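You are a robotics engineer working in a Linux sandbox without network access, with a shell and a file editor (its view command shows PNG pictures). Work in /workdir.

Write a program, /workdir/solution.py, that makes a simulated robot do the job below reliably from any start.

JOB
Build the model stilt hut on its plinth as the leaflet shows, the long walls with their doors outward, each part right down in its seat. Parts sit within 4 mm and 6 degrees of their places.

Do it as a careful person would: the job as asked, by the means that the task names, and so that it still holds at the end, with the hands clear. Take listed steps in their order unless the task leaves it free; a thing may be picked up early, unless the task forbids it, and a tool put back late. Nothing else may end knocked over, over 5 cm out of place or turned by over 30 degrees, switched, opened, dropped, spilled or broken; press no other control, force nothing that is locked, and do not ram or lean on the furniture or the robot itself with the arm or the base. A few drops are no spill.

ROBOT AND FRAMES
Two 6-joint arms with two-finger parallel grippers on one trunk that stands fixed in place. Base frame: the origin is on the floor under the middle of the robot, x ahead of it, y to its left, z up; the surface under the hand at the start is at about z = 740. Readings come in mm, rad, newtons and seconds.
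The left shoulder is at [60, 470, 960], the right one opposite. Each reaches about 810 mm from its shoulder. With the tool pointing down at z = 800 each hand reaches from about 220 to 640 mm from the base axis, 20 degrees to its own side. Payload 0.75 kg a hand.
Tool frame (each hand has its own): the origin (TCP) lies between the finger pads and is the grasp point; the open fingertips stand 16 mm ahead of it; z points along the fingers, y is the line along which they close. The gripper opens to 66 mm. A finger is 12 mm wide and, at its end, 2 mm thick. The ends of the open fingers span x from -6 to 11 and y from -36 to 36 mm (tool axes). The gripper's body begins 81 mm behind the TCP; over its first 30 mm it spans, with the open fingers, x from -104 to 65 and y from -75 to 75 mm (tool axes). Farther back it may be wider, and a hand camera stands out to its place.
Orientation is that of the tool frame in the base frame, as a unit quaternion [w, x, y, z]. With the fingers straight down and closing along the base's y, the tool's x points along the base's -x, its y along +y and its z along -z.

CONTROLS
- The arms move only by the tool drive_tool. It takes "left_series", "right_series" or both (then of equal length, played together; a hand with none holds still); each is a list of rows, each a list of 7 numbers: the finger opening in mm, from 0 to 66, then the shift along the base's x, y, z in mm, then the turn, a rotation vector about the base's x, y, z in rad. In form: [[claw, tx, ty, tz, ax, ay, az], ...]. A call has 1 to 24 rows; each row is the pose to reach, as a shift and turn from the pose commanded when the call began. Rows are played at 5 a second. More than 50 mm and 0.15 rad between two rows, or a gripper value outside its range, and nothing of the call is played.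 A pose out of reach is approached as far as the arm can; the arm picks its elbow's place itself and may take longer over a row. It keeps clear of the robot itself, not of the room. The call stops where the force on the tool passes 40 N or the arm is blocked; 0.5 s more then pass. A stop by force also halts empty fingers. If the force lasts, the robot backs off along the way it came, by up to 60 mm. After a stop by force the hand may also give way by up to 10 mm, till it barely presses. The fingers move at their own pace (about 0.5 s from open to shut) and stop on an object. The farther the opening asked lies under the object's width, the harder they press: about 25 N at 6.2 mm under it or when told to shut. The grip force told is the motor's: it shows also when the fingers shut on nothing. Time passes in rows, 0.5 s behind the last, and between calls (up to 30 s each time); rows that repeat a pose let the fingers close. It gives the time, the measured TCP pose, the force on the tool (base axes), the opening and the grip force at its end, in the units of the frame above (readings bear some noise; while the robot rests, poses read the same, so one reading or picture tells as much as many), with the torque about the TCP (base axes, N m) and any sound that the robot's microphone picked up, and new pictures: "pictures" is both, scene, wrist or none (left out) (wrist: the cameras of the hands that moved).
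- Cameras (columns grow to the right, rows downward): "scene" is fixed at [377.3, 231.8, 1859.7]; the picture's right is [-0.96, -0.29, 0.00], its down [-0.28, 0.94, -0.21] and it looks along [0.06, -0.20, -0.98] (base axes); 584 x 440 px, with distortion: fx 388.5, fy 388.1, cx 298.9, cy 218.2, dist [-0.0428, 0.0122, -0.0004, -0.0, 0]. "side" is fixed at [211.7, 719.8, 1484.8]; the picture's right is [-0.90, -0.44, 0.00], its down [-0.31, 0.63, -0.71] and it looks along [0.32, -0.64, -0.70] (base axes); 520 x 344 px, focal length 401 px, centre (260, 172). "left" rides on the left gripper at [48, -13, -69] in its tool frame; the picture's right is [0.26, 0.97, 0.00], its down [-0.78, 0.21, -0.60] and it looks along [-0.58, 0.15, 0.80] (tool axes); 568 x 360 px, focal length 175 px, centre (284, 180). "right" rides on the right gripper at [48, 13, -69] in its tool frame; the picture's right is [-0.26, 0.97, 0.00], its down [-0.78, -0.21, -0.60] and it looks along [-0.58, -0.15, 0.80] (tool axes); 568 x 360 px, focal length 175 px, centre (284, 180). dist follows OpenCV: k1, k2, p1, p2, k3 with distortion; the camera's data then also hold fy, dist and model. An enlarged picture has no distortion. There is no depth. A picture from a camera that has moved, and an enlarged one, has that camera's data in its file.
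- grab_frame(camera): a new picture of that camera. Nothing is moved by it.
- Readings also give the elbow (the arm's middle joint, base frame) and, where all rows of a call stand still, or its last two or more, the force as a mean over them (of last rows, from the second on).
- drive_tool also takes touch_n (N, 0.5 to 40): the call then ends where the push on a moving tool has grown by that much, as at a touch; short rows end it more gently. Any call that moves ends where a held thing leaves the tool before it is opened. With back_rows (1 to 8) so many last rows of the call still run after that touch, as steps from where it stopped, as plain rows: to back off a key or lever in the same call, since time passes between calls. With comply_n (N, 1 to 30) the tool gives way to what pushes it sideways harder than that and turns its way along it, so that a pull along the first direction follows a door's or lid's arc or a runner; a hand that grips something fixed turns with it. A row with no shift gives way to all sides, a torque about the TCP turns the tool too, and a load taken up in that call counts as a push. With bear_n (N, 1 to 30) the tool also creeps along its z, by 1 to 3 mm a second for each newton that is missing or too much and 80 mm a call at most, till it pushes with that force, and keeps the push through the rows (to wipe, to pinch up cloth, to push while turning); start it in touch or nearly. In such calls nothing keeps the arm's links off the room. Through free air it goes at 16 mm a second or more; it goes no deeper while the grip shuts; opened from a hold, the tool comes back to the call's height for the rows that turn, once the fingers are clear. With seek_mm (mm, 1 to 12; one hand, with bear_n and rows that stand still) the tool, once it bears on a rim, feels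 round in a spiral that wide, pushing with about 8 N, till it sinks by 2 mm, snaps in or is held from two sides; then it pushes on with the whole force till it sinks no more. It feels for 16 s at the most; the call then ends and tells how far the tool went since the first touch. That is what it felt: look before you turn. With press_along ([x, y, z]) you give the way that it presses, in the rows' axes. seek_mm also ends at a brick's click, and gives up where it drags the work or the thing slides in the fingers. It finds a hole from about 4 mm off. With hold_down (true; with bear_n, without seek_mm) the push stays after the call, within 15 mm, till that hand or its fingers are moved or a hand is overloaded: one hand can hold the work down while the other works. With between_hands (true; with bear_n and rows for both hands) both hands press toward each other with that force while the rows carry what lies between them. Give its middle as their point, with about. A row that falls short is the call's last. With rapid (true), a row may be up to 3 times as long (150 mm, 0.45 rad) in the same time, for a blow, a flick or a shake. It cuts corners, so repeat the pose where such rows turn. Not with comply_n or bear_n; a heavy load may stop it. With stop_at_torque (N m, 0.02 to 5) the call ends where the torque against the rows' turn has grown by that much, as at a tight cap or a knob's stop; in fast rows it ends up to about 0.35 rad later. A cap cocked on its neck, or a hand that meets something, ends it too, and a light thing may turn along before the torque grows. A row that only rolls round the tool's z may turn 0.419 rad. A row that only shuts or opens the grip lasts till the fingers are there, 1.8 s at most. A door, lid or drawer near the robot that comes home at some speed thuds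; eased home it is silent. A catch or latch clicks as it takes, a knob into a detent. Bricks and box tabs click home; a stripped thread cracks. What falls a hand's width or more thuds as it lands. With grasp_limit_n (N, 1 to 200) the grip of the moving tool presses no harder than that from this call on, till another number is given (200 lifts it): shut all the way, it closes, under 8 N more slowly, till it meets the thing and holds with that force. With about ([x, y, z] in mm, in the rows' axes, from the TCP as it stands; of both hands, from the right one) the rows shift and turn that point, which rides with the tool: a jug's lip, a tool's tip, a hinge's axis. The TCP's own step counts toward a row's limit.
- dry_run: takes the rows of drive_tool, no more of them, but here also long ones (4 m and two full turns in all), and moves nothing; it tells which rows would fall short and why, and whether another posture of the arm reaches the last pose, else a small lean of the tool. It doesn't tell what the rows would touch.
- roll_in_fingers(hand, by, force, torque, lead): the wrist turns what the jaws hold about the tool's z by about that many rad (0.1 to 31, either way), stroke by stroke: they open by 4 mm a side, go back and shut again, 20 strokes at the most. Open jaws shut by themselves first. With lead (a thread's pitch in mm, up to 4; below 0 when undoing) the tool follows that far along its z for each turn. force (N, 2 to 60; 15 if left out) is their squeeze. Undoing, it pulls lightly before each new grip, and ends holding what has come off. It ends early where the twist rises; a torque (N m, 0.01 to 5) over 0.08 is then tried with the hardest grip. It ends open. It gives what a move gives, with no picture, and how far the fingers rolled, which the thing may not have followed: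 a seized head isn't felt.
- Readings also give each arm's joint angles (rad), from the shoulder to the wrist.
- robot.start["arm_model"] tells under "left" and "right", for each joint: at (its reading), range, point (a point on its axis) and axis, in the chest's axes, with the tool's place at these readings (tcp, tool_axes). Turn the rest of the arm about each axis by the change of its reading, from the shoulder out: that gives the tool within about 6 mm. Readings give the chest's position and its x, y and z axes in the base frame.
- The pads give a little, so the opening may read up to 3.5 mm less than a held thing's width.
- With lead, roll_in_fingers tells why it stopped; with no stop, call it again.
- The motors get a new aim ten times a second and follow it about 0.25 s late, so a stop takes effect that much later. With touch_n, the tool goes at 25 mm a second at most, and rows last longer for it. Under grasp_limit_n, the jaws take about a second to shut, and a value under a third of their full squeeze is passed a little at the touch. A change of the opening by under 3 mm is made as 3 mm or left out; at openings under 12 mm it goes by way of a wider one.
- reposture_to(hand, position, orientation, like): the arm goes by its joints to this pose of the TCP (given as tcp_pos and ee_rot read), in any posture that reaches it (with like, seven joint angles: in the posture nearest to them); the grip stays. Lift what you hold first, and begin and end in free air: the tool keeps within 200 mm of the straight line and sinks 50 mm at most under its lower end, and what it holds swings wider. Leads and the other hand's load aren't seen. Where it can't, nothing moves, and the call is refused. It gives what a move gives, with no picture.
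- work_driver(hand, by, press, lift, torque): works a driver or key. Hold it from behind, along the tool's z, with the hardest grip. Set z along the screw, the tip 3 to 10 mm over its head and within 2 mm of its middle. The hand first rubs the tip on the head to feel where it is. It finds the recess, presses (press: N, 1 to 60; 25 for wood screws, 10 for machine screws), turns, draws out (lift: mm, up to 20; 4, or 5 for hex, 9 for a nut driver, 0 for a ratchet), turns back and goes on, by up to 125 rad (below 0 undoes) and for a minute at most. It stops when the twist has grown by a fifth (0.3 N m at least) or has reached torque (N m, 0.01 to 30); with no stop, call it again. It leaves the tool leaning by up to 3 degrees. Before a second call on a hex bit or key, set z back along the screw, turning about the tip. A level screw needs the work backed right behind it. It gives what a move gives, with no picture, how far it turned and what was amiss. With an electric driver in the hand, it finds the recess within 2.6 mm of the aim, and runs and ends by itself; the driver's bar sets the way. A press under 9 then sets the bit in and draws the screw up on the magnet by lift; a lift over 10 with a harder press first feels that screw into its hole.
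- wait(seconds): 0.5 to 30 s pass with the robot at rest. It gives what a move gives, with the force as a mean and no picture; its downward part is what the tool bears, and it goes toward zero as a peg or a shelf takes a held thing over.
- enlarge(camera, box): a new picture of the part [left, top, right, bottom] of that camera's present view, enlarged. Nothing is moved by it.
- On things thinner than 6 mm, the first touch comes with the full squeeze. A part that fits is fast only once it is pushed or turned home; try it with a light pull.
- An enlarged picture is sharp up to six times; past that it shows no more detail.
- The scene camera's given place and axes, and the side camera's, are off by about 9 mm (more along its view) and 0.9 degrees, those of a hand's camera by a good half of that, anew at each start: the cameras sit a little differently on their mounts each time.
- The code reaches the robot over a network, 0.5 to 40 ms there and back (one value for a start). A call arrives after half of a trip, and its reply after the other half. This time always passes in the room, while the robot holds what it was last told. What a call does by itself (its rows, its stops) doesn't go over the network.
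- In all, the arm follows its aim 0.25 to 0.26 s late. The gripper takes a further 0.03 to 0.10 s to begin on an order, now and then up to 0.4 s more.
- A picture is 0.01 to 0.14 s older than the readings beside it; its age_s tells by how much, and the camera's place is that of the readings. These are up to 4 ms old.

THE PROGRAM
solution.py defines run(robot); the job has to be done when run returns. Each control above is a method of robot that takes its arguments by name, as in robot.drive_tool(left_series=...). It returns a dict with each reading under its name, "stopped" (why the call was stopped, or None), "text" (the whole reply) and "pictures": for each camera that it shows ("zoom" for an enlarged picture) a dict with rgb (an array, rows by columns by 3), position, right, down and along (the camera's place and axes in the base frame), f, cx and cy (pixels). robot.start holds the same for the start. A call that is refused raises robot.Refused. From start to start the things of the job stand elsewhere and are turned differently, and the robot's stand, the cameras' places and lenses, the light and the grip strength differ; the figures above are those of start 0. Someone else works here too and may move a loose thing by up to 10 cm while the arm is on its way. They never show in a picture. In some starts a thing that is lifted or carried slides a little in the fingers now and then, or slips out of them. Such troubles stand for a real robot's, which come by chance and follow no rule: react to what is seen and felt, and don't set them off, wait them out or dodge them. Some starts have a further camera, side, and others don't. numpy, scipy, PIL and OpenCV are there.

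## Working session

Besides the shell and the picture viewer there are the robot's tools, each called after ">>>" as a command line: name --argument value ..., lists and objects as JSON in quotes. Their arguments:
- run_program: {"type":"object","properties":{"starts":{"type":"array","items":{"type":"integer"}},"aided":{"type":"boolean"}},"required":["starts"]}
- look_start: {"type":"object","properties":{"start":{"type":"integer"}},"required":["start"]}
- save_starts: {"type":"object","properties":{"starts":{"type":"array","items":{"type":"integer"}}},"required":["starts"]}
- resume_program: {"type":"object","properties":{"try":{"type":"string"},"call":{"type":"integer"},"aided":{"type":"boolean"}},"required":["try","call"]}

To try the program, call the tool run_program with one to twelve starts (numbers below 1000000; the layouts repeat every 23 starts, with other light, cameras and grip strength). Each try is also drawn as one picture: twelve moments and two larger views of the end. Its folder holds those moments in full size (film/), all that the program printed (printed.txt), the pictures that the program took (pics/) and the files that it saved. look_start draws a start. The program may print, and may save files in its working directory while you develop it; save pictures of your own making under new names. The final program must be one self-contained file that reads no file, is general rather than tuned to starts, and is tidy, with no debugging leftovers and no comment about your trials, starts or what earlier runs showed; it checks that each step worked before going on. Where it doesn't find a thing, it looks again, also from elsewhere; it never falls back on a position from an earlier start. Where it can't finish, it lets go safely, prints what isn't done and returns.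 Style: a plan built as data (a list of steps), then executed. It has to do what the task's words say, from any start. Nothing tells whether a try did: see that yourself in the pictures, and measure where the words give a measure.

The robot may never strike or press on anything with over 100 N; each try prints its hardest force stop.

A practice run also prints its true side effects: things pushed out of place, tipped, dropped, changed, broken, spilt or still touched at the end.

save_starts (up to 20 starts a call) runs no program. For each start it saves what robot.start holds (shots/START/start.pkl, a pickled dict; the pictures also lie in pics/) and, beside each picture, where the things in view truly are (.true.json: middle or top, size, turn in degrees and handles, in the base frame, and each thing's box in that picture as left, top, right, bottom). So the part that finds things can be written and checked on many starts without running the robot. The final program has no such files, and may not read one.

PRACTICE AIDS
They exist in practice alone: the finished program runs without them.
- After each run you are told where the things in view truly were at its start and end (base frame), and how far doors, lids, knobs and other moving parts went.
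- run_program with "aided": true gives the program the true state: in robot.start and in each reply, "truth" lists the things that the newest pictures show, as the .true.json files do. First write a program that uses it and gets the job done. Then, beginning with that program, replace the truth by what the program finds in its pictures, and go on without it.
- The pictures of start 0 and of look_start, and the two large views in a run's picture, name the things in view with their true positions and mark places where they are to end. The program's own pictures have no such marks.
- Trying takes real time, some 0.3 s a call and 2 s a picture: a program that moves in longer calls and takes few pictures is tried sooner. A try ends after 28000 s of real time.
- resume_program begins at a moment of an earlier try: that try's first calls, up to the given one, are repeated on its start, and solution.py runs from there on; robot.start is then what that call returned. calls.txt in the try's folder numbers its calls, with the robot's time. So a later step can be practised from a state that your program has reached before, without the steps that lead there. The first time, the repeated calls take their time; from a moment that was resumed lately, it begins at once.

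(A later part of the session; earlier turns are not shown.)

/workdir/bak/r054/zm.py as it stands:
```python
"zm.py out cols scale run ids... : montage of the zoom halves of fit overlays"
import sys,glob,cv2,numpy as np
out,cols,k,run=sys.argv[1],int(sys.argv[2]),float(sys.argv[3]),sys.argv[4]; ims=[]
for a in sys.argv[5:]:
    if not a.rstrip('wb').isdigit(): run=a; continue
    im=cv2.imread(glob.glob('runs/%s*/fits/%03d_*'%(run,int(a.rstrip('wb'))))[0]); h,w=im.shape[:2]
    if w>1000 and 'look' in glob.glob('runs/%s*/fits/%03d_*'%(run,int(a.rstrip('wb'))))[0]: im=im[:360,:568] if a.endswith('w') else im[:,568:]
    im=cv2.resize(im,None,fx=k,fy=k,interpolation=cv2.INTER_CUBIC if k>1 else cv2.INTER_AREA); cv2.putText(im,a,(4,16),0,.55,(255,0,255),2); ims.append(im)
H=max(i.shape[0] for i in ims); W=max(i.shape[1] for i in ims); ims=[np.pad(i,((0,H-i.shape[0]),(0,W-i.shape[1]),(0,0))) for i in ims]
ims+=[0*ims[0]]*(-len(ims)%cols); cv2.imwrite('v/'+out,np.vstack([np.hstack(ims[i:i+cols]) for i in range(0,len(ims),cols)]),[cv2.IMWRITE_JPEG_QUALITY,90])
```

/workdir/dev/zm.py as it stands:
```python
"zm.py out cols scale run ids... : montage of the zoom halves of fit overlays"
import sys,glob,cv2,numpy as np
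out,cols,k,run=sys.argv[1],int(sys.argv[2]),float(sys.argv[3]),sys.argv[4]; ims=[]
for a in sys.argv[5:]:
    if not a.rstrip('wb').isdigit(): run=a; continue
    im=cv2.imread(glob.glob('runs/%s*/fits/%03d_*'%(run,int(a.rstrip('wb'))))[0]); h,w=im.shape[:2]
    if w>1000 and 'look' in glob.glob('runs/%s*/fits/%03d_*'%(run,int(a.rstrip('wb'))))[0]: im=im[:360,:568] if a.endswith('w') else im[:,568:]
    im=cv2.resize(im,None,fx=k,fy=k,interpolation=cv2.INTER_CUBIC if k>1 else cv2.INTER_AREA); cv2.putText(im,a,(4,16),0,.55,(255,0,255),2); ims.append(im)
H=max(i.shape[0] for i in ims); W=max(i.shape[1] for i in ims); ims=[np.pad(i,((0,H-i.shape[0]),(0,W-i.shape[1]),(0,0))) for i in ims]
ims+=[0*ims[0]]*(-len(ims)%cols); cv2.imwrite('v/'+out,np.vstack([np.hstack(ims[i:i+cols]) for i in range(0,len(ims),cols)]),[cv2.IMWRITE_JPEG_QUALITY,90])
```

>>> run_program --starts '[118,122,124,125,126,129,130,131,132,133,135]'

```text
start 118: the program ran to its end; ended at 1296 s after 1245 calls; force stops 0; side effects: none; picture: runs/054_start118/film.png
truly, at the start (base frame, mm): hut plinth middle [469.0, -38.0, 755.0], turned -88.0 degrees; dark stilt middle [329.0, 251.0, 782.0], turned -89.0 degrees; dark stilt middle [330.0, 205.0, 782.0], turned -89.0 degrees; dark stilt middle [331.0, 159.0, 782.0], turned -89.0 degrees; dark stilt middle [332.0, 113.0, 782.0], turned -89.0 degrees; dark beam middle [469.0, 227.0, 754.0], turned 90.0 degrees; deck board middle [630.0, 312.0, 747.0], turned 18.0 degrees; long wall middle [295.0, -250.0, 768.0], turned -68.0 degrees; white end wall middle [514.0, -228.0, 764.0], turned -112.0 degrees; roof half middle [287.0, -75.0, 762.0], turned -20.0 degrees; white railing middle [419.0, -314.0, 756.0], turned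 -66.0 degrees; dark beam middle [272.0, 209.0, 754.0], turned -174.0 degrees; deck board middle [420.0, 366.0, 747.0], turned 84.0 degrees; long wall middle [396.0, -230.0, 768.0], turned -16.0 degrees; white end wall middle [581.0, -276.0, 764.0], turned -105.0 degrees; roof half middle [438.0, -412.0, 762.0], turned -51.0 degrees
truly, at the end (base frame, mm): hut plinth middle [469.0, -38.0, 755.0], turned -88.0 degrees; dark stilt middle [453.0, 8.0, 784.0], turned -11.0 degrees; dark stilt middle [456.0, -76.0, 784.0], turned 168.0 degrees; dark stilt middle [537.0, 12.0, 784.0], turned -167.0 degrees; dark stilt middle [540.0, -72.0, 784.0], turned -120.0 degrees; dark beam middle [495.0, 10.0, 826.0], turned 92.0 degrees; deck board middle [468.0, -33.0, 833.0], turned -88.0 degrees; long wall middle [471.0, -33.0, 862.0], turned -88.0 degrees; white end wall middle [499.0, -74.0, 858.0], turned -88.0 degrees; roof half middle [497.0, -3.0, 906.0], turned -87.0 degrees; white railing middle [500.0, -111.0, 850.0], turned 93.0 degrees; dark beam middle [499.0, -74.0, 826.0], turned 92.0 degrees; deck board middle [525.0, -30.0, 833.0], turned 93.0 degrees; long wall middle [524.0, -31.0, 862.0], turned 92.0 degrees; white end wall middle [496.0, 10.0, 858.0], turned -88.0 degrees; roof half middle [499.0, -60.0, 906.0], turned 92.0 degrees
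seat part 9 (wall): the wall doesn't sit in the fingers as it should
seat part 10 (wall): the wall has slipped out of the fingers

start 122: the program ran to its end; ended at 1160 s after 1030 calls; force stops 0; side effects: none; picture: runs/054_start122/film.png
truly, at the start (base frame, mm): hut plinth middle [492.0, 90.0, 755.0], turned -88.0 degrees; dark stilt middle [339.0, 299.0, 782.0], turned -91.0 degrees; dark stilt middle [338.0, 253.0, 782.0], turned -91.0 degrees; dark stilt middle [337.0, 207.0, 782.0], turned -91.0 degrees; dark stilt middle [336.0, 161.0, 782.0], turned -91.0 degrees; dark beam middle [435.0, 254.0, 754.0], turned -90.0 degrees; deck board middle [613.0, 409.0, 747.0], turned -161.0 degrees; long wall middle [321.0, -176.0, 768.0], turned 96.0 degrees; white end wall middle [452.0, -69.0, 764.0], turned -107.0 degrees; roof half middle [540.0, -148.0, 762.0], turned -83.0 degrees; white railing middle [346.0, -4.0, 756.0], turned 0.0 degrees; dark beam middle [454.0, 306.0, 754.0], turned -103.0 degrees; deck board middle [369.0, 484.0, 747.0], turned 88.0 degrees; long wall middle [277.0, -24.0, 768.0], turned -81.0 degrees; white end wall middle [427.0, -120.0, 764.0], turned -103.0 degrees; roof half middle [559.0, -257.0, 762.0], turned -162.0 degrees
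truly, at the end (base frame, mm): hut plinth middle [492.0, 90.0, 755.0], turned -88.0 degrees; dark stilt middle [476.0, 137.0, 784.0], turned 34.0 degrees; dark stilt middle [479.0, 52.0, 784.0], turned 148.0 degrees; dark stilt middle [560.0, 139.0, 784.0], turned -173.0 degrees; dark stilt middle [563.0, 55.0, 784.0], turned -180.0 degrees; dark beam middle [520.0, 53.0, 826.0], turned 91.0 degrees; deck board middle [491.0, 95.0, 833.0], turned 91.0 degrees; long wall middle [637.0, 83.0, 769.0], turned 91.0 degrees; white end wall middle [434.0, 307.0, 764.0], turned -26.0 degrees; roof half middle [540.0, -148.0, 762.0], turned -83.0 degrees; white railing middle [521.0, 16.0, 850.0], turned 91.0 degrees; dark beam middle [518.0, 137.0, 826.0], turned 91.0 degrees; deck board middle [548.0, 96.0, 833.0], turned 91.0 degrees; long wall middle [492.0, 94.0, 862.0], turned -89.0 degrees; white end wall middle [403.0, 233.0, 764.0], turned 141.0 degrees; roof half middle [559.0, -257.0, 762.0], turned -162.0 degrees
seat part 13 (railing): the right end wall isn't right in its seat
seat part 13 (railing): the left end wall isn't right in its seat
seat part 13 (railing): the back long wall isn't right in its seat
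seat part 13 (railing): no part can be brought to the place of the back long wall
seat part 13 (railing): no part can be brought to the place of the back long wall
seat part 13 (railing): no part can be brought to the place of the back long wall
seat part 13 (railing): no part can be brought to the place of the back long wall
seat part 13 (railing): no part can be brought to the place of the back long wall
seat part 13 (railing): no part can be brought to the place of the back long wall
gave up seat part 13 (railing)

start 124: the program ran to its end; ended at 1231 s after 1157 calls; force stops 0; side effects: none; picture: runs/054_start124/film.png
truly, at the start (base frame, mm): hut plinth middle [578.0, -20.0, 755.0], turned -90.0 degrees; dark stilt middle [398.0, 255.0, 782.0], turned -97.0 degrees; dark stilt middle [393.0, 210.0, 782.0], turned -97.0 degrees; dark stilt middle [387.0, 164.0, 782.0], turned -97.0 degrees; dark stilt middle [381.0, 118.0, 782.0], turned -97.0 degrees; dark beam middle [402.0, -38.0, 754.0], turned -152.0 degrees; deck board middle [698.0, 241.0, 747.0], turned -168.0 degrees; long wall middle [404.0, -246.0, 768.0], turned -74.0 degrees; white end wall middle [673.0, -226.0, 764.0], turned -42.0 degrees; roof half middle [558.0, -402.0, 762.0], turned -144.0 degrees; white railing middle [455.0, -320.0, 756.0], turned -3.0 degrees; dark beam middle [523.0, 293.0, 754.0], turned 155.0 degrees; deck board middle [671.0, 400.0, 747.0], turned -35.0 degrees; long wall middle [507.0, -237.0, 768.0], turned -109.0 degrees; white end wall middle [576.0, -269.0, 764.0], turned -144.0 degrees; roof half middle [673.0, -363.0, 762.0], turned -5.0 degrees
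truly, at the end (base frame, mm): hut plinth middle [539.0, -25.0, 755.0], turned -86.0 degrees; dark stilt middle [522.0, 21.0, 784.0], turned 173.0 degrees; dark stilt middle [527.0, -62.0, 784.0], turned 160.0 degrees; dark stilt middle [605.0, 27.0, 784.0], turned -163.0 degrees; dark stilt middle [611.0, -57.0, 784.0], turned -130.0 degrees; dark beam middle [570.0, -59.0, 826.0], turned -86.0 degrees; deck board middle [538.0, -20.0, 833.0], turned 94.0 degrees; long wall middle [594.0, -15.0, 862.0], turned 94.0 degrees; white end wall middle [563.0, 25.0, 858.0], turned -87.0 degrees; roof half middle [569.0, -46.0, 906.0], turned -86.0 degrees; white railing middle [561.0, 61.0, 850.0], turned -85.0 degrees; dark beam middle [564.0, 25.0, 826.0], turned -86.0 degrees; deck board middle [595.0, -15.0, 833.0], turned -86.0 degrees; long wall middle [540.0, -19.0, 862.0], turned -86.0 degrees; white end wall middle [570.0, -59.0, 858.0], turned -87.0 degrees; roof half middle [565.0, 11.0, 906.0], turned 94.0 degrees

start 125: the program ran to its end; ended at 1452 s after 1400 calls; force stops 0; side effects: none; picture: runs/054_start125/film.png
truly, at the start (base frame, mm): hut plinth middle [546.0, -50.0, 755.0], turned -85.0 degrees; dark stilt middle [378.0, 205.0, 782.0], turned -88.0 degrees; dark stilt middle [380.0, 159.0, 782.0], turned -88.0 degrees; dark stilt middle [381.0, 113.0, 782.0], turned -88.0 degrees; dark stilt middle [383.0, 67.0, 782.0], turned -88.0 degrees; dark beam middle [607.0, 391.0, 754.0], turned 34.0 degrees; deck board middle [521.0, 198.0, 747.0], turned -12.0 degrees; long wall middle [330.0, -351.0, 768.0], turned 76.0 degrees; white end wall middle [462.0, -252.0, 764.0], turned 163.0 degrees; roof half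 middle [360.0, -83.0, 762.0], turned 102.0 degrees; white railing middle [462.0, -443.0, 756.0], turned -95.0 degrees; dark beam middle [350.0, -4.0, 754.0], turned -108.0 degrees; deck board middle [477.0, 397.0, 747.0], turned 91.0 degrees; long wall middle [386.0, -231.0, 768.0], turned -82.0 degrees; white end wall middle [566.0, -239.0, 764.0], turned -127.0 degrees; roof half middle [598.0, -336.0, 762.0], turned -131.0 degrees
truly, at the end (base frame, mm): hut plinth middle [510.0, -59.0, 755.0], turned -78.0 degrees; dark stilt middle [568.0, 1.0, 784.0], turned -20.0 degrees; dark stilt middle [486.0, -16.0, 784.0], turned -170.0 degrees; dark stilt middle [503.0, -99.0, 784.0], turned -63.0 degrees; dark stilt middle [585.0, -82.0, 784.0], turned -109.0 degrees; dark beam middle [528.0, -8.0, 826.0], turned 102.0 degrees; deck board middle [564.0, -43.0, 833.0], turned -78.0 degrees; long wall middle [562.0, -43.0, 862.0], turned 101.0 degrees; white end wall middle [543.0, -90.0, 858.0], turned 101.0 degrees; roof half middle [531.0, -21.0, 906.0], turned 102.0 degrees; white railing middle [552.0, -126.0, 850.0], turned -79.0 degrees; dark beam middle [544.0, -90.0, 826.0], turned -79.0 degrees; deck board middle [508.0, -54.0, 833.0], turned 101.0 degrees; long wall middle [510.0, -54.0, 862.0], turned -79.0 degrees; white end wall middle [527.0, -7.0, 858.0], turned -79.0 degrees; roof half middle [542.0, -76.0, 906.0], turned -78.0 degrees
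lay awkward parts ready: the fingers don't hold the stairs
lay awkward parts ready: the fingers don't hold the stairs
lay awkward parts ready: the fingers don't hold the stairs
lay awkward parts ready: the fingers don't hold the stairs
seat part 6 (beam): the beam isn't where it was
seat part 7 (deck): there is no room to take the deck this way

start 126: the program ran to its end; ended at 1274 s after 1182 calls; force stops 0; side effects: none; picture: runs/054_start126/film.png
truly, at the start (base frame, mm): hut plinth middle [507.0, -76.0, 755.0], turned -90.0 degrees; dark stilt middle [415.0, 221.0, 782.0], turned -90.0 degrees; dark stilt middle [415.0, 175.0, 782.0], turned -90.0 degrees; dark stilt middle [415.0, 129.0, 782.0], turned -90.0 degrees; dark stilt middle [415.0, 83.0, 782.0], turned -90.0 degrees; dark beam middle [509.0, 114.0, 754.0], turned 60.0 degrees; deck board middle [582.0, 265.0, 747.0], turned -23.0 degrees; long wall middle [429.0, -309.0, 768.0], turned 86.0 degrees; white end wall middle [530.0, -239.0, 764.0], turned -95.0 degrees; roof half middle [744.0, -432.0, 762.0], turned -34.0 degrees; white railing middle [592.0, -551.0, 756.0], turned 105.0 degrees; dark beam middle [747.0, 289.0, 754.0], turned 37.0 degrees; deck board middle [496.0, 413.0, 747.0], turned 23.0 degrees; long wall middle [485.0, -323.0, 768.0], turned -102.0 degrees; white end wall middle [722.0, -337.0, 764.0], turned -19.0 degrees; roof half middle [623.0, -427.0, 762.0], turned 10.0 degrees
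truly, at the end (base frame, mm): hut plinth middle [468.0, -66.0, 755.0], turned -87.0 degrees; dark stilt middle [451.0, -20.0, 784.0], turned 168.0 degrees; dark stilt middle [456.0, -104.0, 784.0], turned -178.0 degrees; dark stilt middle [535.0, -15.0, 784.0], turned -165.0 degrees; dark stilt middle [540.0, -99.0, 784.0], turned -146.0 degrees; dark beam middle [498.0, -101.0, 826.0], turned -87.0 degrees; deck board middle [467.0, -61.0, 833.0], turned -87.0 degrees; long wall middle [522.0, -58.0, 862.0], turned 93.0 degrees; white end wall middle [498.0, -101.0, 858.0], turned -87.0 degrees; roof half middle [494.0, -31.0, 906.0], turned 94.0 degrees; white railing middle [491.0, 19.0, 850.0], turned 93.0 degrees; dark beam middle [493.0, -17.0, 826.0], turned 93.0 degrees; deck board middle [524.0, -58.0, 833.0], turned 93.0 degrees; long wall middle [469.0, -61.0, 862.0], turned -87.0 degrees; white end wall middle [493.0, -17.0, 858.0], turned 93.0 degrees; roof half middle [497.0, -88.0, 906.0], turned 94.0 degrees

start 129: the program ran to its end; ended at 1197 s after 1129 calls; force stops 0; side effects: none; picture: runs/054_start129/film.png
truly, at the start (base frame, mm): hut plinth middle [478.0, -70.0, 755.0], turned -90.0 degrees; dark stilt middle [323.0, 202.0, 782.0], turned -95.0 degrees; dark stilt middle [319.0, 156.0, 782.0], turned -95.0 degrees; dark stilt middle [315.0, 110.0, 782.0], turned -95.0 degrees; dark stilt middle [311.0, 65.0, 782.0], turned -95.0 degrees; dark beam middle [461.0, 115.0, 754.0], turned 83.0 degrees; deck board middle [668.0, 231.0, 747.0], turned -2.0 degrees; long wall middle [339.0, -316.0, 768.0], turned 90.0 degrees; white end wall middle [396.0, -207.0, 764.0], turned -98.0 degrees; roof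 half middle [557.0, -243.0, 762.0], turned -89.0 degrees; white railing middle [676.0, -449.0, 756.0], turned 32.0 degrees; dark beam middle [300.0, -117.0, 754.0], turned -89.0 degrees; deck board middle [426.0, 374.0, 747.0], turned -130.0 degrees; long wall middle [291.0, -252.0, 768.0], turned -101.0 degrees; white end wall middle [404.0, -239.0, 764.0], turned -91.0 degrees; roof half middle [664.0, -327.0, 762.0], turned 90.0 degrees
truly, at the end (base frame, mm): hut plinth middle [478.0, -70.0, 755.0], turned -90.0 degrees; dark stilt middle [463.0, -107.0, 784.0], turned -165.0 degrees; dark stilt middle [463.0, -23.0, 784.0], turned 179.0 degrees; dark stilt middle [547.0, -107.0, 784.0], turned -123.0 degrees; dark stilt middle [547.0, -23.0, 784.0], turned -78.0 degrees; dark beam middle [506.0, -106.0, 826.0], turned -90.0 degrees; deck board middle [477.0, -64.0, 833.0], turned -90.0 degrees; long wall middle [479.0, -64.0, 862.0], turned -90.0 degrees; white end wall middle [506.0, -22.0, 858.0], turned -90.0 degrees; roof half middle [506.0, -35.0, 906.0], turned -89.0 degrees; white railing middle [506.0, -143.0, 850.0], turned 90.0 degrees; dark beam middle [506.0, -22.0, 826.0], turned 90.0 degrees; deck board middle [534.0, -64.0, 833.0], turned -90.0 degrees; long wall middle [533.0, -64.0, 862.0], turned 90.0 degrees; white end wall middle [506.0, -106.0, 858.0], turned 90.0 degrees; roof half middle [506.0, -92.0, 906.0], turned -90.0 degrees
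seat part 8 (deck): the plinth isn't where it was

start 130: the program ran to its end; ended at 1535 s after 1509 calls; force stops 0; side effects: none; picture: runs/054_start130/film.png
truly, at the start (base frame, mm): hut plinth middle [485.0, -102.0, 755.0], turned -92.0 degrees; dark stilt middle [310.0, 170.0, 782.0], turned -96.0 degrees; dark stilt middle [305.0, 124.0, 782.0], turned -96.0 degrees; dark stilt middle [300.0, 78.0, 782.0], turned -96.0 degrees; dark stilt middle [295.0, 33.0, 782.0], turned -96.0 degrees; dark beam middle [450.0, 64.0, 754.0], turned -88.0 degrees; deck board middle [501.0, 150.0, 747.0], turned 6.0 degrees; long wall middle [327.0, -279.0, 768.0], turned 103.0 degrees; white end wall middle [473.0, -327.0, 764.0], turned 176.0 degrees; roof half middle [405.0, -617.0, 762.0], turned -28.0 degrees; white railing middle [463.0, -426.0, 756.0], turned -90.0 degrees; dark beam middle [280.0, -89.0, 754.0], turned 5.0 degrees; deck board middle [445.0, 301.0, 747.0], turned 141.0 degrees; long wall middle [413.0, -335.0, 768.0], turned -75.0 degrees; white end wall middle [422.0, -495.0, 764.0], turned 46.0 degrees; roof half middle [624.0, -428.0, 762.0], turned 96.0 degrees
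truly, at the end (base frame, mm): hut plinth middle [470.0, -80.0, 755.0], turned -88.0 degrees; dark stilt middle [454.0, -33.0, 784.0], turned 168.0 degrees; dark stilt middle [457.0, -117.0, 784.0], turned -176.0 degrees; dark stilt middle [541.0, -115.0, 784.0], turned -144.0 degrees; dark stilt middle [538.0, -30.0, 784.0], turned -77.0 degrees; dark beam middle [496.0, -32.0, 826.0], turned -88.0 degrees; deck board middle [527.0, -73.0, 833.0], turned -88.0 degrees; long wall middle [471.0, -75.0, 862.0], turned -88.0 degrees; white end wall middle [500.0, -115.0, 858.0], turned 92.0 degrees; roof half middle [499.0, -102.0, 906.0], turned -88.0 degrees; white railing middle [501.0, -152.0, 850.0], turned -88.0 degrees; dark beam middle [499.0, -116.0, 826.0], turned -88.0 degrees; deck board middle [470.0, -75.0, 833.0], turned -88.0 degrees; long wall middle [525.0, -73.0, 862.0], turned 92.0 degrees; white end wall middle [496.0, -32.0, 858.0], turned -88.0 degrees; roof half middle [497.0, -46.0, 906.0], turned 92.0 degrees
seat part 12 (end): the left end wall isn't right in its seat
seat part 12 (end): the front long wall has left its seat

start 131: the program ran to its end; ended at 1424 s after 960 calls; force stops 0; side effects: hut beam1 is still touched; hut beam2 is still touched; picture: runs/054_start131/film.png
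truly, at the start (base frame, mm): hut plinth middle [419.0, 25.0, 755.0], turned -167.0 degrees; dark stilt middle [315.0, 321.0, 782.0], turned -90.0 degrees; dark stilt middle [315.0, 275.0, 782.0], turned -90.0 degrees; dark stilt middle [315.0, 229.0, 782.0], turned -90.0 degrees; dark stilt middle [315.0, 183.0, 782.0], turned -90.0 degrees; dark beam middle [419.0, 223.0, 754.0], turned 90.0 degrees; deck board middle [461.0, 328.0, 747.0], turned -11.0 degrees; long wall middle [292.0, -187.0, 768.0], turned -82.0 degrees; white end wall middle [422.0, -146.0, 764.0], turned -78.0 degrees; roof half middle [551.0, -188.0, 762.0], turned 126.0 degrees; white railing middle [475.0, -428.0, 756.0], turned -179.0 degrees; dark beam middle [665.0, 325.0, 754.0], turned -166.0 degrees; deck board middle [481.0, 461.0, 747.0], turned -34.0 degrees; long wall middle [370.0, -179.0, 768.0], turned 95.0 degrees; white end wall middle [383.0, -303.0, 764.0], turned -124.0 degrees; roof half middle [557.0, -308.0, 762.0], turned 69.0 degrees
truly, at the end (base frame, mm): hut plinth middle [419.0, 25.0, 755.0], turned -167.0 degrees; dark stilt middle [380.0, 31.0, 784.0], turned 117.0 degrees; dark stilt middle [398.0, -51.0, 784.0], turned 149.0 degrees; dark stilt middle [461.0, 50.0, 784.0], turned 162.0 degrees; dark stilt middle [480.0, -32.0, 784.0], turned 178.0 degrees; dark beam middle [42.0, 265.0, 850.0], turned -33.0 degrees; deck board middle [455.0, 241.0, 748.0], turned -120.0 degrees; long wall middle [292.0, -187.0, 768.0], turned -82.0 degrees; white end wall middle [422.0, -146.0, 764.0], turned -78.0 degrees; roof half middle [551.0, -188.0, 762.0], turned 126.0 degrees; white railing middle [475.0, -428.0, 756.0], turned -179.0 degrees; dark beam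 middle [77.0, 207.0, 848.0], turned -81.0 degrees; deck board middle [75.0, 238.0, 862.0], turned 137.0 degrees; long wall middle [423.0, -231.0, 768.0], turned -110.0 degrees; white end wall middle [383.0, -303.0, 764.0], turned -124.0 degrees; roof half middle [557.0, -308.0, 762.0], turned 69.0 degrees
seat part 8 (deck): the back deck board isn't right in its seat
seat part 8 (deck): the front deck board isn't right in its seat
seat part 8 (deck): the right beam isn't right in its seat
seat part 8 (deck): the left beam isn't right in its seat
seat part 8 (deck): no part can be brought to the place of the left beam
seat part 8 (deck): no part can be brought to the place of the left beam
seat part 8 (deck): no part can be brought to the place of the left beam
seat part 8 (deck): no part can be brought to the place of the left beam
seat part 8 (deck): no part can be brought to the place of the left beam
gave up seat part 8 (deck)

start 132: the program ran to its end; ended at 1145 s after 1103 calls; force stops 0; side effects: none; picture: runs/054_start132/film.png
truly, at the start (base frame, mm): hut plinth middle [477.0, 76.0, 755.0], turned 175.0 degrees; dark stilt middle [321.0, 310.0, 782.0], turned -91.0 degrees; dark stilt middle [320.0, 264.0, 782.0], turned -91.0 degrees; dark stilt middle [319.0, 218.0, 782.0], turned -91.0 degrees; dark stilt middle [319.0, 172.0, 782.0], turned -91.0 degrees; dark beam middle [437.0, 333.0, 754.0], turned -89.0 degrees; deck board middle [508.0, 429.0, 747.0], turned -4.0 degrees; long wall middle [305.0, -127.0, 768.0], turned -76.0 degrees; white end wall middle [424.0, -95.0, 764.0], turned -41.0 degrees; roof half middle [290.0, 7.0, 762.0], turned -75.0 degrees; white railing middle [451.0, -388.0, 756.0],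 turned -169.0 degrees; dark beam middle [269.0, 261.0, 754.0], turned 2.0 degrees; deck board middle [425.0, 559.0, 747.0], turned 40.0 degrees; long wall middle [363.0, -145.0, 768.0], turned 81.0 degrees; white end wall middle [519.0, -135.0, 764.0], turned 80.0 degrees; roof half middle [551.0, -246.0, 762.0], turned -10.0 degrees
truly, at the end (base frame, mm): hut plinth middle [477.0, 76.0, 755.0], turned 175.0 degrees; dark stilt middle [435.0, 10.0, 784.0], turned 141.0 degrees; dark stilt middle [442.0, 94.0, 784.0], turned 40.0 degrees; dark stilt middle [518.0, 3.0, 784.0], turned -172.0 degrees; dark stilt middle [526.0, 87.0, 784.0], turned -171.0 degrees; dark beam middle [522.0, 45.0, 826.0], turned 175.0 degrees; deck board middle [479.0, 20.0, 833.0], turned 175.0 degrees; long wall middle [479.0, 21.0, 862.0], turned -4.0 degrees; white end wall middle [439.0, 52.0, 858.0], turned -5.0 degrees; roof half middle [453.0, 50.0, 906.0], turned -5.0 degrees; white railing middle [402.0, 55.0, 850.0], turned 176.0 degrees; dark beam middle [439.0, 51.0, 826.0], turned 175.0 degrees; deck board middle [483.0, 76.0, 833.0], turned 175.0 degrees; long wall middle [483.0, 75.0, 862.0], turned 176.0 degrees; white end wall middle [522.0, 46.0, 858.0], turned 175.0 degrees; roof half middle [510.0, 46.0, 906.0], turned -5.0 degrees
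seat part 14 (railing): the railing has slipped out of the fingers

start 133: the program ran to its end; ended at 1676 s after 1688 calls; force stops 0; side effects: none; picture: runs/054_start133/film.png
truly, at the start (base frame, mm): hut plinth middle [458.0, 73.0, 755.0], turned -90.0 degrees; dark stilt middle [290.0, 380.0, 782.0], turned -93.0 degrees; dark stilt middle [287.0, 334.0, 782.0], turned -93.0 degrees; dark stilt middle [285.0, 288.0, 782.0], turned -93.0 degrees; dark stilt middle [282.0, 242.0, 782.0], turned -93.0 degrees; dark beam middle [410.0, 253.0, 754.0], turned -125.0 degrees; deck board middle [464.0, 371.0, 747.0], turned 1.0 degrees; long wall middle [318.0, -60.0, 768.0], turned -81.0 degrees; white end wall middle [431.0, -85.0, 764.0], turned 109.0 degrees; roof half middle [542.0, -124.0, 762.0], turned -91.0 degrees; white railing middle [474.0, -240.0, 756.0], turned -102.0 degrees; dark beam middle [299.0, 522.0, 754.0], turned -23.0 degrees; deck board middle [564.0, 494.0, 747.0], turned 167.0 degrees; long wall middle [369.0, -115.0, 768.0], turned -91.0 degrees; white end wall middle [448.0, -179.0, 764.0], turned 178.0 degrees; roof half middle [616.0, -228.0, 762.0], turned 129.0 degrees
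truly, at the end (base frame, mm): hut plinth middle [459.0, 73.0, 755.0], turned -90.0 degrees; dark stilt middle [444.0, 120.0, 784.0], turned 12.0 degrees; dark stilt middle [444.0, 36.0, 784.0], turned 136.0 degrees; dark stilt middle [528.0, 120.0, 784.0], turned 168.0 degrees; dark stilt middle [528.0, 36.0, 784.0], turned 170.0 degrees; dark beam middle [486.0, 120.0, 826.0], turned -90.0 degrees; deck board middle [515.0, 78.0, 833.0], turned 90.0 degrees; long wall middle [514.0, 78.0, 862.0], turned 90.0 degrees; white end wall middle [486.0, 119.0, 858.0], turned -89.0 degrees; roof half middle [487.0, 49.0, 906.0], turned -90.0 degrees; white railing middle [487.0, -2.0, 850.0], turned -89.0 degrees; dark beam middle [487.0, 36.0, 826.0], turned 90.0 degrees; deck board middle [458.0, 77.0, 833.0], turned -90.0 degrees; long wall middle [460.0, 77.0, 862.0], turned -90.0 degrees; white end wall middle [487.0, 36.0, 858.0], turned 90.0 degrees; roof half middle [486.0, 106.0, 906.0], turned -89.0 degrees
seat part 8 (deck): the front deck board isn't right in its seat
seat part 8 (deck): the plinth isn't where it was
seat part 8 (deck): the back deck board isn't right in its seat
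seat part 8 (deck): the right beam isn't right in its seat
seat part 8 (deck): the left beam isn't right in its seat
seat part 19 (flag): the flagpole isn't right in its seat

start 135: the program ran to its end; ended at 1177 s after 1111 calls; force stops 0; side effects: none; picture: runs/054_start135/film.png
truly, at the start (base frame, mm): hut plinth middle [484.0, 24.0, 755.0], turned -89.0 degrees; dark stilt middle [292.0, 340.0, 782.0], turned -93.0 degrees; dark stilt middle [290.0, 294.0, 782.0], turned -93.0 degrees; dark stilt middle [288.0, 248.0, 782.0], turned -93.0 degrees; dark stilt middle [285.0, 202.0, 782.0], turned -93.0 degrees; dark beam middle [399.0, 329.0, 754.0], turned 131.0 degrees; deck board middle [633.0, 306.0, 747.0], turned 177.0 degrees; long wall middle [301.0, -237.0, 768.0], turned -81.0 degrees; white end wall middle [520.0, -171.0, 764.0], turned -89.0 degrees; roof half middle [547.0, -384.0, 762.0], turned 123.0 degrees; white railing middle [456.0, -278.0, 756.0], turned 123.0 degrees; dark beam middle [314.0, 39.0, 754.0], turned -9.0 degrees; deck board middle [490.0, 453.0, 747.0], turned -12.0 degrees; long wall middle [357.0, -184.0, 768.0], turned 78.0 degrees; white end wall middle [360.0, -271.0, 764.0], turned 109.0 degrees; roof half middle [416.0, -435.0, 762.0], turned -94.0 degrees
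truly, at the end (base frame, mm): hut plinth middle [484.0, 24.0, 755.0], turned -89.0 degrees; dark stilt middle [469.0, 71.0, 784.0], turned 34.0 degrees; dark stilt middle [471.0, -13.0, 784.0], turned 167.0 degrees; dark stilt middle [553.0, 73.0, 784.0], turned 168.0 degrees; dark stilt middle [555.0, -11.0, 784.0], turned 33.0 degrees; dark beam middle [511.0, 72.0, 826.0], turned 91.0 degrees; deck board middle [483.0, 30.0, 833.0], turned 91.0 degrees; long wall middle [539.0, 31.0, 862.0], turned 91.0 degrees; white end wall middle [511.0, 72.0, 858.0], turned 93.0 degrees; roof half middle [513.0, 2.0, 906.0], turned 91.0 degrees; white railing middle [510.0, 109.0, 850.0], turned -89.0 degrees; dark beam middle [513.0, -12.0, 826.0], turned -89.0 degrees; deck board middle [541.0, 31.0, 833.0], turned 91.0 degrees; long wall middle [485.0, 29.0, 862.0], turned -89.0 degrees; white end wall middle [513.0, -12.0, 858.0], turned -88.0 degrees; roof half middle [512.0, 59.0, 906.0], turned -88.0 degrees
```

```bash
cd /workdir; for s in 131 133; do echo "--- $s"; awk '/STEP 13/,/TROUBLE/' runs/054_start$s/log.txt | grep -v "alone\|planks" | cut -c1-200 | sed -E 's/ bias.*//' | tail -42; done
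```

```text
--- 131
  #65 look t536
  each []
  look deck [  0.94 291.2 ] vote 0.94 all [  0.89 348.12]
  in hand [-0.36 -0.13  0.08  0.32  0.26 -0.02]
  hover 1.42 2.06
  hover 0.88 -1.28
  #66 look t539
  each [('beam', True, 0.52, 15)]
  look deck [  0.92 198.68] vote 0.95 all [  0.87 254.72]
  in hand [-0.33 -0.16  0.11  0.39  0.34 -0.01]
  hover 0.43 1.4
  lower 3.8 [-0.46 -0.36  3.35] [ 0.32  1.06 -0.11] [-7.2  9.1  0.6] None
  lower 0.4 [-0.09  0.19 -0.42] [ 0.68  1.11 -0.13] [-8.1 11.1  1. ] None
  peck [0. 0.] [-0.06  0.2  12.08] 12.13
  lower -0.0 [-0.31  0.56 -2.68] [ 0.5   0.95 -0.09] [ 3.4 -4.1  2.8] None
  #67 look t545
  each [('beam', True, 0.56, 12)]
  look deck [  0.97 181.96] vote 0.95 all [  0.92 247.2 ]
  in hand [-0.33 -0.18  0.09  0.39  0.51  0.01]
  rests 6.8 seen [[-0.5, 0.2, 5.8], [-0.5, 0.3, 7.2]] lift 9.45
  #68 look t553
  each [('deck', True, 0.11, 136), ('beam', True, 0.12, 19), ('beam', True, 0.17, 35), ('end', False, 0.4, 11)]
  look deck [  0.65 170.  ] vote 0.95 all [  0.48 374.2 ]
  seated 0.65 [ 0.37  1.12  0.35 -0.25 -0.93  0.43]
== suspect back deck board
  #69 look t565
  each [('deck', True, 0.02, 153), ('beam', True, 0.15, 193), ('beam', True, 0.06, 112)]
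  look deck [  0.6  189.36] vote -0.24 all [  0.49 919.2 ]
  seated 0.6 [ -0.07  -0.2  -18.27  -3.58  -3.23  -1.21]
  #70 look t573
  each [('deck', True, 0.03, 83), ('beam', True, 0.44, 61), ('beam', True, 0.07, 53)]
  look deck [  0.2  263.24] vote -0.39 all [  0.5  351.28]
  seated 0.2 [0. 0. 0. 0. 0. 0.]
  #71 look t575
  each [('deck', True, 0.04, 172), ('beam', True, 0.37, 93), ('beam', True, 0.05, 183)]
  look deck [  0.27 242.2 ] vote -0.39 all [  0.32 599.2 ]
  seated 0.27 [0. 0. 0. 0. 0. 0.]
  #72 look t583
  each [('deck', True, 0.01, 136), ('beam', True, 0.29, 59), ('beam', True, 0.06, 111)]
  look deck [  0.6  251.76] vote 0.61 all [  0.56 746.72]
  seated 0.6 [  1.52  -1.04  -8.44 -19.53 -10.51  -5.69]
TROUBLE the back deck board isn't right in its seat
--- 133
  #62 look t514
  each []
  look deck [  0.92 389.16] vote 0.87 all [  0.87 483.32]
  in hand [-0.26 -0.13 -0.05 -0.08  0.23  0.01]
  hover 1.22 2.47
  hover 1.7 0.84
  hover 1.53 -0.44
  #63 look t518
  each []
  look deck [  0.88 291.88] vote 0.76 all [  0.93 395.44]
  in hand [-0.26 -0.13 -0.04 -0.19  0.24  0.04]
  hover 1.74 0.34
  hover 0.98 -0.02
  hover 0.73 -0.03
  lower 2.37 [-0.73  0.42  0.98] [ 0.33  1.06 -0.27] [-9.8 10.3  0.3] None
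  lower -0.0 [-0.88 -0.08 -0.64] [ 0.21  1.22 -0.16] [-5.5  4.5  2.1] None
  peck [0. 0.] [-0.07  0.87 11.86] 11.86
  lower -0.0 [ 0.36 -0.34  1.44] [ 0.16  0.79 -0.28] [ 0.6 -0.6  2.8] None
  lower -1.5 [ 0.3  -0.19  1.15] [ 0.17  0.8  -0.27] [ 1.  -0.1  3.6] None
  lower -3.0 [ 0.21 -0.7  -2.56] [ 0.01  0.89 -0.31] [ 2.9 -2.7  2.3] None
  #64 look t527
  each []
  look deck [  0.89 269.68] vote 0.75 all [  0.93 404.64]
  in hand [-0.22 -0.14 -0.02 -0.28  0.32  0.07]
  rests 7.38 seen [[-0.8, -0.0, 7.4], [-0.8, 0.1, 7.4]] lift 9.94
  #65 look t534
  each [('deck', True, 0.11, 179), ('beam', True, 0.04, 16), ('beam', True, 0.1, 32), ('end', False, 0.41, 10)]
  look deck [  0.55 253.64] vote 0.95 all [  0.59 577.84]
  seated 0.55 [ 0.21  2.37  0.45 -0.15 -0.4  -1.44]
  #66 look t540
  each [('stilt', True, 0.0, 41), ('stilt', True, 0.48, 20), ('deck', True, 0.55, 181), ('beam', True, 0.32, 72)]
  look deck [  0.3 316.4] vote -0.22 all [  0.56 441.48]
  seated 0.3 [0. 0. 0. 0. 0. 0.]
  #67 look t541
  each [('stilt', True, 0.0, 41), ('stilt', True, 0.5, 20), ('deck', True, 0.51, 193), ('beam', True, 0.09, 152)]
  look deck [  0.43 258.52] vote -0.32 all [  0.45 544.12]
  seated 0.43 [0. 0. 0. 0. 0. 0.]
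  #68 look t545
  each [('stilt', True, 0.11, 34), ('deck', True, 0.56, 180), ('beam', True, 0.21, 51)]
  look deck [  0.24 243.24] vote 0.69 all [  0.71 781.44]
  seated 0.24 [0. 0. 0. 0. 0. 0.]
TROUBLE the front deck board isn't right in its seat
```

```bash
cd /workdir && python3 dev/zm.py a.jpg 4 0.62 054_start131 66 67 68 68w 054_start133 63 64 65 65w; grep -n "==" runs/054_start131/log.txt | grep deck | head; grep -n "==" runs/054_start133/log.txt | grep deck | head -4; cat dev/t42.py; grep -n "STEP 1[234]" runs/054_start13[13]/log.txt
```

```text
432:== back deck board left cost 2.99 tilt 40.0 at [17.27  0.   15.16]   t 388.7
490:== front deck board left cost 3.0 tilt 12.0 at [-3.62  0.   17.4 ]   t 438.8
541:== suspect back deck board
573:== examine deck [426.18 -32.22 817.44]
595:== examine deck [498.47 209.46 838.35]
604:== examine deck [499.53 200.02 832.31]
617:== examine deck [446.46 239.73 757.72]
624:== suspects ['deck', 'beam', 'beam', 'plinth', 'stairs']
639:== suspect front deck board
671:== examine deck [415.86  15.72 825.82]
417:== back deck board left cost 1.82 tilt 12.0 at [-14.22   0.    17.4 ]   t 365.7
477:== front deck board left cost 2.99 tilt 12.0 at [-0.29  0.   18.38]   t 404.1
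558:== examine deck [478.3   87.27 825.8 ]
573:== suspect back deck board
"rows of one call as tool positions"
import sys,json; sys.path.insert(0,'/workdir/dev')
from m6_arm import *
np.set_printoptions(suppress=True,precision=1,linewidth=220)
for l in open('runs/%s/calls.jsonl'%sys.argv[1]):
    n,k,a,r,st=json.loads(l)
    if str(n) in sys.argv[2:]:
        for name in ('left','right'):
            if name+'_series' in a:
                c=np.array(st[name]['command'])
                for i,row in enumerate(a[name+'_series']):
                    R=rot(row[4:])@c[:3,:3]; print(n,name,i+1,row[0],c[:3,3]+row[1:4],R[:,2].round(2).tolist(),R[:,1].round(2).tolist())
                print(r['t'],r['stopped'],r[name+'_tcp_pos'],r[name+'_grip_width'],r[name+'_finger_force'],r[name+'_contact_force'])
runs/054_start131/log.txt:431:STEP 12 art_7_(deck) call 346
runs/054_start131/log.txt:489:STEP 13 art_8_(deck) call 394
runs/054_start133/log.txt:416:STEP 12 art_7_(deck) call 341
runs/054_start133/log.txt:476:STEP 13 art_8_(deck) call 389
runs/054_start133/log.txt:1143:STEP 14 art_9_(wall) call 932
```

View /workdir/v/a.jpg

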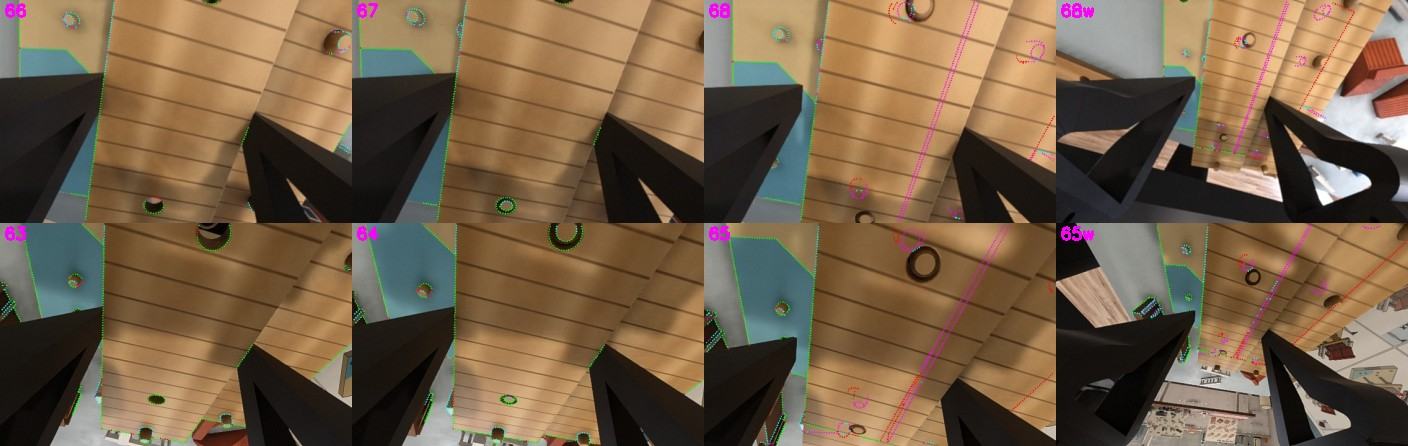

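```bash
cd /workdir && echo "--- 122"; awk '/STEP 17/,/TROUBLE/' runs/054_start122/log.txt | grep -v "alone\|planks\|hover\|in hand" | cut -c1-200 | sed -E 's/ bias.*//' | tail -75 | head -64
```

```text
--- 122
  lower -0.0 [ 0.99 -1.21  2.84] [ 0.42  0.52 -0.3 ] [ 1.  -1.2  3.5] None
  lower -1.5 [ 0.55 -0.28 -0.97] [ 0.54  0.67 -0.05] [ 2.1 -2.   3.8] None
  peck [0. 0.] [-0.34 -0.54 41.83] 41.81
  lower 38.81 [-0.59  0.41 36.44] [ 0.73  0.95 -0.03] [-11.4   7.9  -2. ] None
  lower 33.41 [-1.41  0.87 32.11] [ 1.07  1.35 -0.03] [-11.4   8.4  -0.2] None
  lower 29.05 [ 0.07 -0.19 29.33] [ 0.8   0.98 -0.18] [ 2.8 -1.3  4. ] None
  lower 26.05 [-0.02 -0.11 26.91] [ 0.77  0.96 -0.23] [ 1.9 -1.4  3.4] None
  lower 23.05 [ 0.11 -0.31 24.99] [ 0.72  0.91 -0.29] [ 2.4 -1.1  2.9] None
  lower 20.05 [ 0.21 -0.63 22.63] [ 0.67  0.85 -0.39] [ 0.3 -0.6  3.2] None
  lower 17.05 [ 0.36  0.08 18.72] [ 0.77  0.87 -0.25] [-1.3  1.2  2.6] None
  lower 14.05 [ 0.84  0.53 13.91] [ 0.82  0.67 -0.01] [ 3.8 -3.   2.8] None
  lower 10.88 [ 1.09  0.36 11.52] [ 0.75  0.55 -0.03] [ 4.  -4.5  2.6] None
  lower 7.88 [ 1.1   0.12 10.22] [ 0.69  0.52 -0.07] [ 3.7 -2.1  3.2] None
  lower 4.88 [ 1.19 -0.18  7.9 ] [ 0.58  0.41 -0.15] [ 1.2 -1.5  3.5] None
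  lower 1.88 [0.63 0.13 3.  ] [ 0.51  0.39 -0.01] [ 3.7 -3.1  3.2] None
  lower -1.12 [ 0.95 -0.05  1.32] [ 0.43  0.32 -0.04] [ 2.1 -2.1  4. ] None
  lower -2.62 [ 1.05 -0.22  0.5 ] [ 0.38  0.25 -0.08] [-7.9  6.6  5. ] None
  lower -4.12 [ 0.84 -0.27  0.49] [ 0.31  0.34 -0.04] [-12.2   7.9   4.2] None
  lower -5.62 [ 2.68 -0.81  0.64] [ 0.2  -0.07 -0.11] [ 3.1 -4.7  9.6] None
  #95 look t846
  each [('wall', True, 0.45, 157)]
  look end [ 0.9  91.84] vote 0.78 all [   0.76 1212.76]
  rests 0.64 seen [[-0.1, -2.0, -0.3], [0.5, -2.0, -0.0]] lift 0.0
  #96 look t854
  each []
  look end [  0.95 147.36] vote 0.8 all [   0.78 1180.12]
  seated 0.95 [ 0.01 -0.29  0.75 -0.12 -0.11  0.97]
STEP 18 13_(railing) call 687
== right railing left cost 3.37 tilt 32.0 at [  0.   -34.44  40.27]   t 672.6
  #97 look t859
  each [('stilt', True, 0.53, 14)]
  look railing [  0.92 187.56] vote 0.0 all [  0.88 359.32]
  #98 look t862
  each []
  look railing [  0.89 190.56] vote 0.0 all [  0.91 366.36]
  lower 2.77 [-0.5   0.38  2.86] [-0.52 -0.1  -0.11] [-1.   1.3  4. ] None
  lower -0.0 [-1.3   1.17 -1.83] [-0.34  0.09 -0.12] [-2.8  4.   4.2] None
  gripped 10.8 11.7 [-1.71 -0.6   1.2   0.01  0.01 -0.  ]
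  #99 look t880
  each []
  look railing [  0.88 263.4 ] vote 0.88 all [  0.82 955.48]
  #100 look t884
  each [('wall', True, 0.63, 237)]
  look railing [  0.83 270.44] vote 0.89 all [  0.79 980.72]
  lower 1.89 [-0.27  0.35  2.83] [-0.45 -0.45 -0.13] [  9.9 -13.5  -2.8] None
  lower -0.0 [-0.66  1.01 -2.49] [-0.3  -0.58 -0.65] [ 12.3 -16.1  -3.3] None
  peck [0. 0.] [-1.03 -0.63  1.67] 1.31
  #101 look t893
  each [('wall', True, 0.64, 229)]
  look railing [  0.76 287.  ] vote 0.91 all [  0.81 932.16]
  rests 1.31 seen [[-1.0, -0.3, 1.4], [-0.4, -0.4, 2.0]] lift 0.0
  lower -0.66 [0.17 0.45 0.42] [-0.66 -1.2  -0.72] [ 11.  -14.1  -0.8] None
! call 722 drive_tool None | left joints allow a turn about the tool's z of: [1.047, -4.887] / heard: thud
  #102 look t911
  each [('deck', True, 0.27, 16), ('wall', True, 0.2, 241), ('end', True, 0.33, 74), ('end', True, 0.32, 156)]
  look railing [  0.79 308.4 ] vote 0.92 all [  0.54 978.36]
  seated 0.79 [-1.25 -0.33  0.24  0.22 -0.31  0.71]
== suspect right end wall
  #103 look t916
  each [('wall', True, 0.22, 274)]
  look end [  0.9  177.92] vote 0.73 all [  0.63 987.08]
  seated 0.9 [-2.23 -0.38  0.68 -0.32  0.15 -9.37]
  #104 look t920
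  each [('deck', True, 0.43, 43), ('wall', True, 0.49, 135), ('wall', True, 0.13, 252), ('end', True, 0.29, 65)]
```

```bash
cd /workdir && echo "--- 130"; awk '/STEP 17/,/TROUBLE/' runs/054_start130/log.txt | grep -v "alone\|planks\|hover\|in hand" | cut -c1-200 | sed -E 's/ bias.*//' | tail -50
```

```text
--- 130
  each [('deck', True, 0.63, 46), ('wall', True, 0.6, 216)]
  look end [  0.92 141.32] vote 0.81 all [  0.78 618.64]
  lower 5.35 [0.4  0.2  5.28] [-0.08  0.7  -0.32] [-3.2 -5.2  2.2] None
  lower 2.35 [ 1.39 -0.23  3.03] [-0.12  0.38 -0.46] [2.1 2.  3.4] None
  lower -0.0 [ 1.17 -0.14  1.84] [-0.11  0.41 -0.49] [1.2 1.4 3. ] None
  lower -1.5 [0.97 0.21 0.85] [-0.02  0.4  -0.54] [0.5 1.7 4.3] None
  lower -3.0 [ 1.15  0.62 -0.54] [ 0.02  0.35 -0.46] [0.2 1.5 3.9] None
  peck [0. 0.] [-0.62  1.1  42.26] 42.29
  lower 39.29 [ 1.08  0.49 42.06] [-0.03  0.35 -0.45] [1.  0.8 3.9] None
  lower 36.29 [ 0.06 -0.57 35.95] [-0.13  0.45 -0.59] [2.3 2.  4. ] None
  lower 32.99 [ 0.1  -0.2  33.97] [ 0.01  0.41 -0.56] [0.6 1.1 4.1] None
  lower 29.99 [-0.91 -0.69 29.75] [-0.13  0.49 -0.36] [0.2 1.2 4. ] None
  lower 26.8 [ 0.06  0.44 26.51] [-0.08  0.22 -0.46] [2.3 1.9 2.2] None
  lower 23.53 [-0.09  0.43 23.09] [ 0.01  0.14 -0.47] [3.2 3.5 2.7] None
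  lower 20.1 [-1.23  0.5  19.87] [ 0.04  0.15 -0.61] [1.8 3.7 3.6] None
  lower 16.89 [-0.47  0.55 19.25] [ 0.02 -0.12 -0.42] [1.5 2.7 3.6] None
  lower 13.89 [ 0.01  1.06 17.77] [ 0.06 -0.18 -0.36] [ 0.6 -0.5  3.1] None
  lower 10.89 [ 0.5   1.41 13.16] [-0.04 -0.18 -0.27] [-0.3  0.   3.9] None
  lower 7.89 [0.92 0.37 9.69] [-0.48 -0.26 -0.38] [-0.6  0.1  2.2] None
  lower 4.89 [1.01 0.   7.88] [-0.52 -0.37 -0.35] [-2.2 -3.6  2.6] None
  lower 1.89 [2.24 1.4  7.59] [-0.15 -0.79 -0.41] [4.6 7.9 9. ] None
  lower -1.11 [2.1  1.2  7.47] [ 0.2  -1.27 -0.24] [ 5.8  8.2 12. ] None
  #100 look t914
  each [('wall', True, 0.23, 48)]
  look end [  0.93 133.16] vote 0.86 all [  0.73 683.92]
  rests 7.33 seen [[-0.4, 1.4, 6.2], [0.4, 1.4, 7.7]] lift 0.0
  #101 look t929
  each [('wall', True, 0.56, 263), ('wall', True, 0.36, 75)]
  look end [  0.94 170.8 ] vote 0.82 all [  0.73 837.12]
  seated 0.94 [-0.04  0.47  8.64 -1.28  0.63 -0.54]
  #102 look t934
  each [('wall', True, 0.25, 265)]
  look end [  0.96 197.44] vote 0.78 all [  0.64 846.92]
  seated 0.96 [-0.25  0.14  8.68 -0.37  1.12 -0.04]
  #103 look t936
  each [('deck', True, 0.1, 59), ('wall', True, 0.42, 162)]
  look end [  0.87 202.52] vote 0.8 all [  0.71 738.76]
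  lower 8.01 [ 1.98 -0.04  9.14] [-0.42  0.02  0.16] [6.3 7.  5.6] None
  lower 5.01 [2.18 1.3  8.85] [0.36 0.09 0.1 ] [7.2 7.8 8.7] None
  lower 2.01 [2.29 1.04 8.86] [ 0.45 -0.08  0.37] [4.  5.2 9.9] None
  pressed 8.27 8.82
  #104 look t955
  each [('deck', True, 0.17, 59), ('wall', True, 0.44, 185)]
  look end [  0.86 209.04] vote 0.81 all [  0.7 726.4]
  seated 0.86 [-1.33  1.58  5.56 -1.64  1.11 -0.56]
  #105 look t961
  each [('wall', True, 0.18, 528)]
  look end [  0.96 177.52] vote 0.53 all [   0.56 1310.4 ]
  seated 0.96 [-1.75  0.23  8.71 -1.29  1.68 -0.81]
TROUBLE the left end wall isn't right in its seat
```

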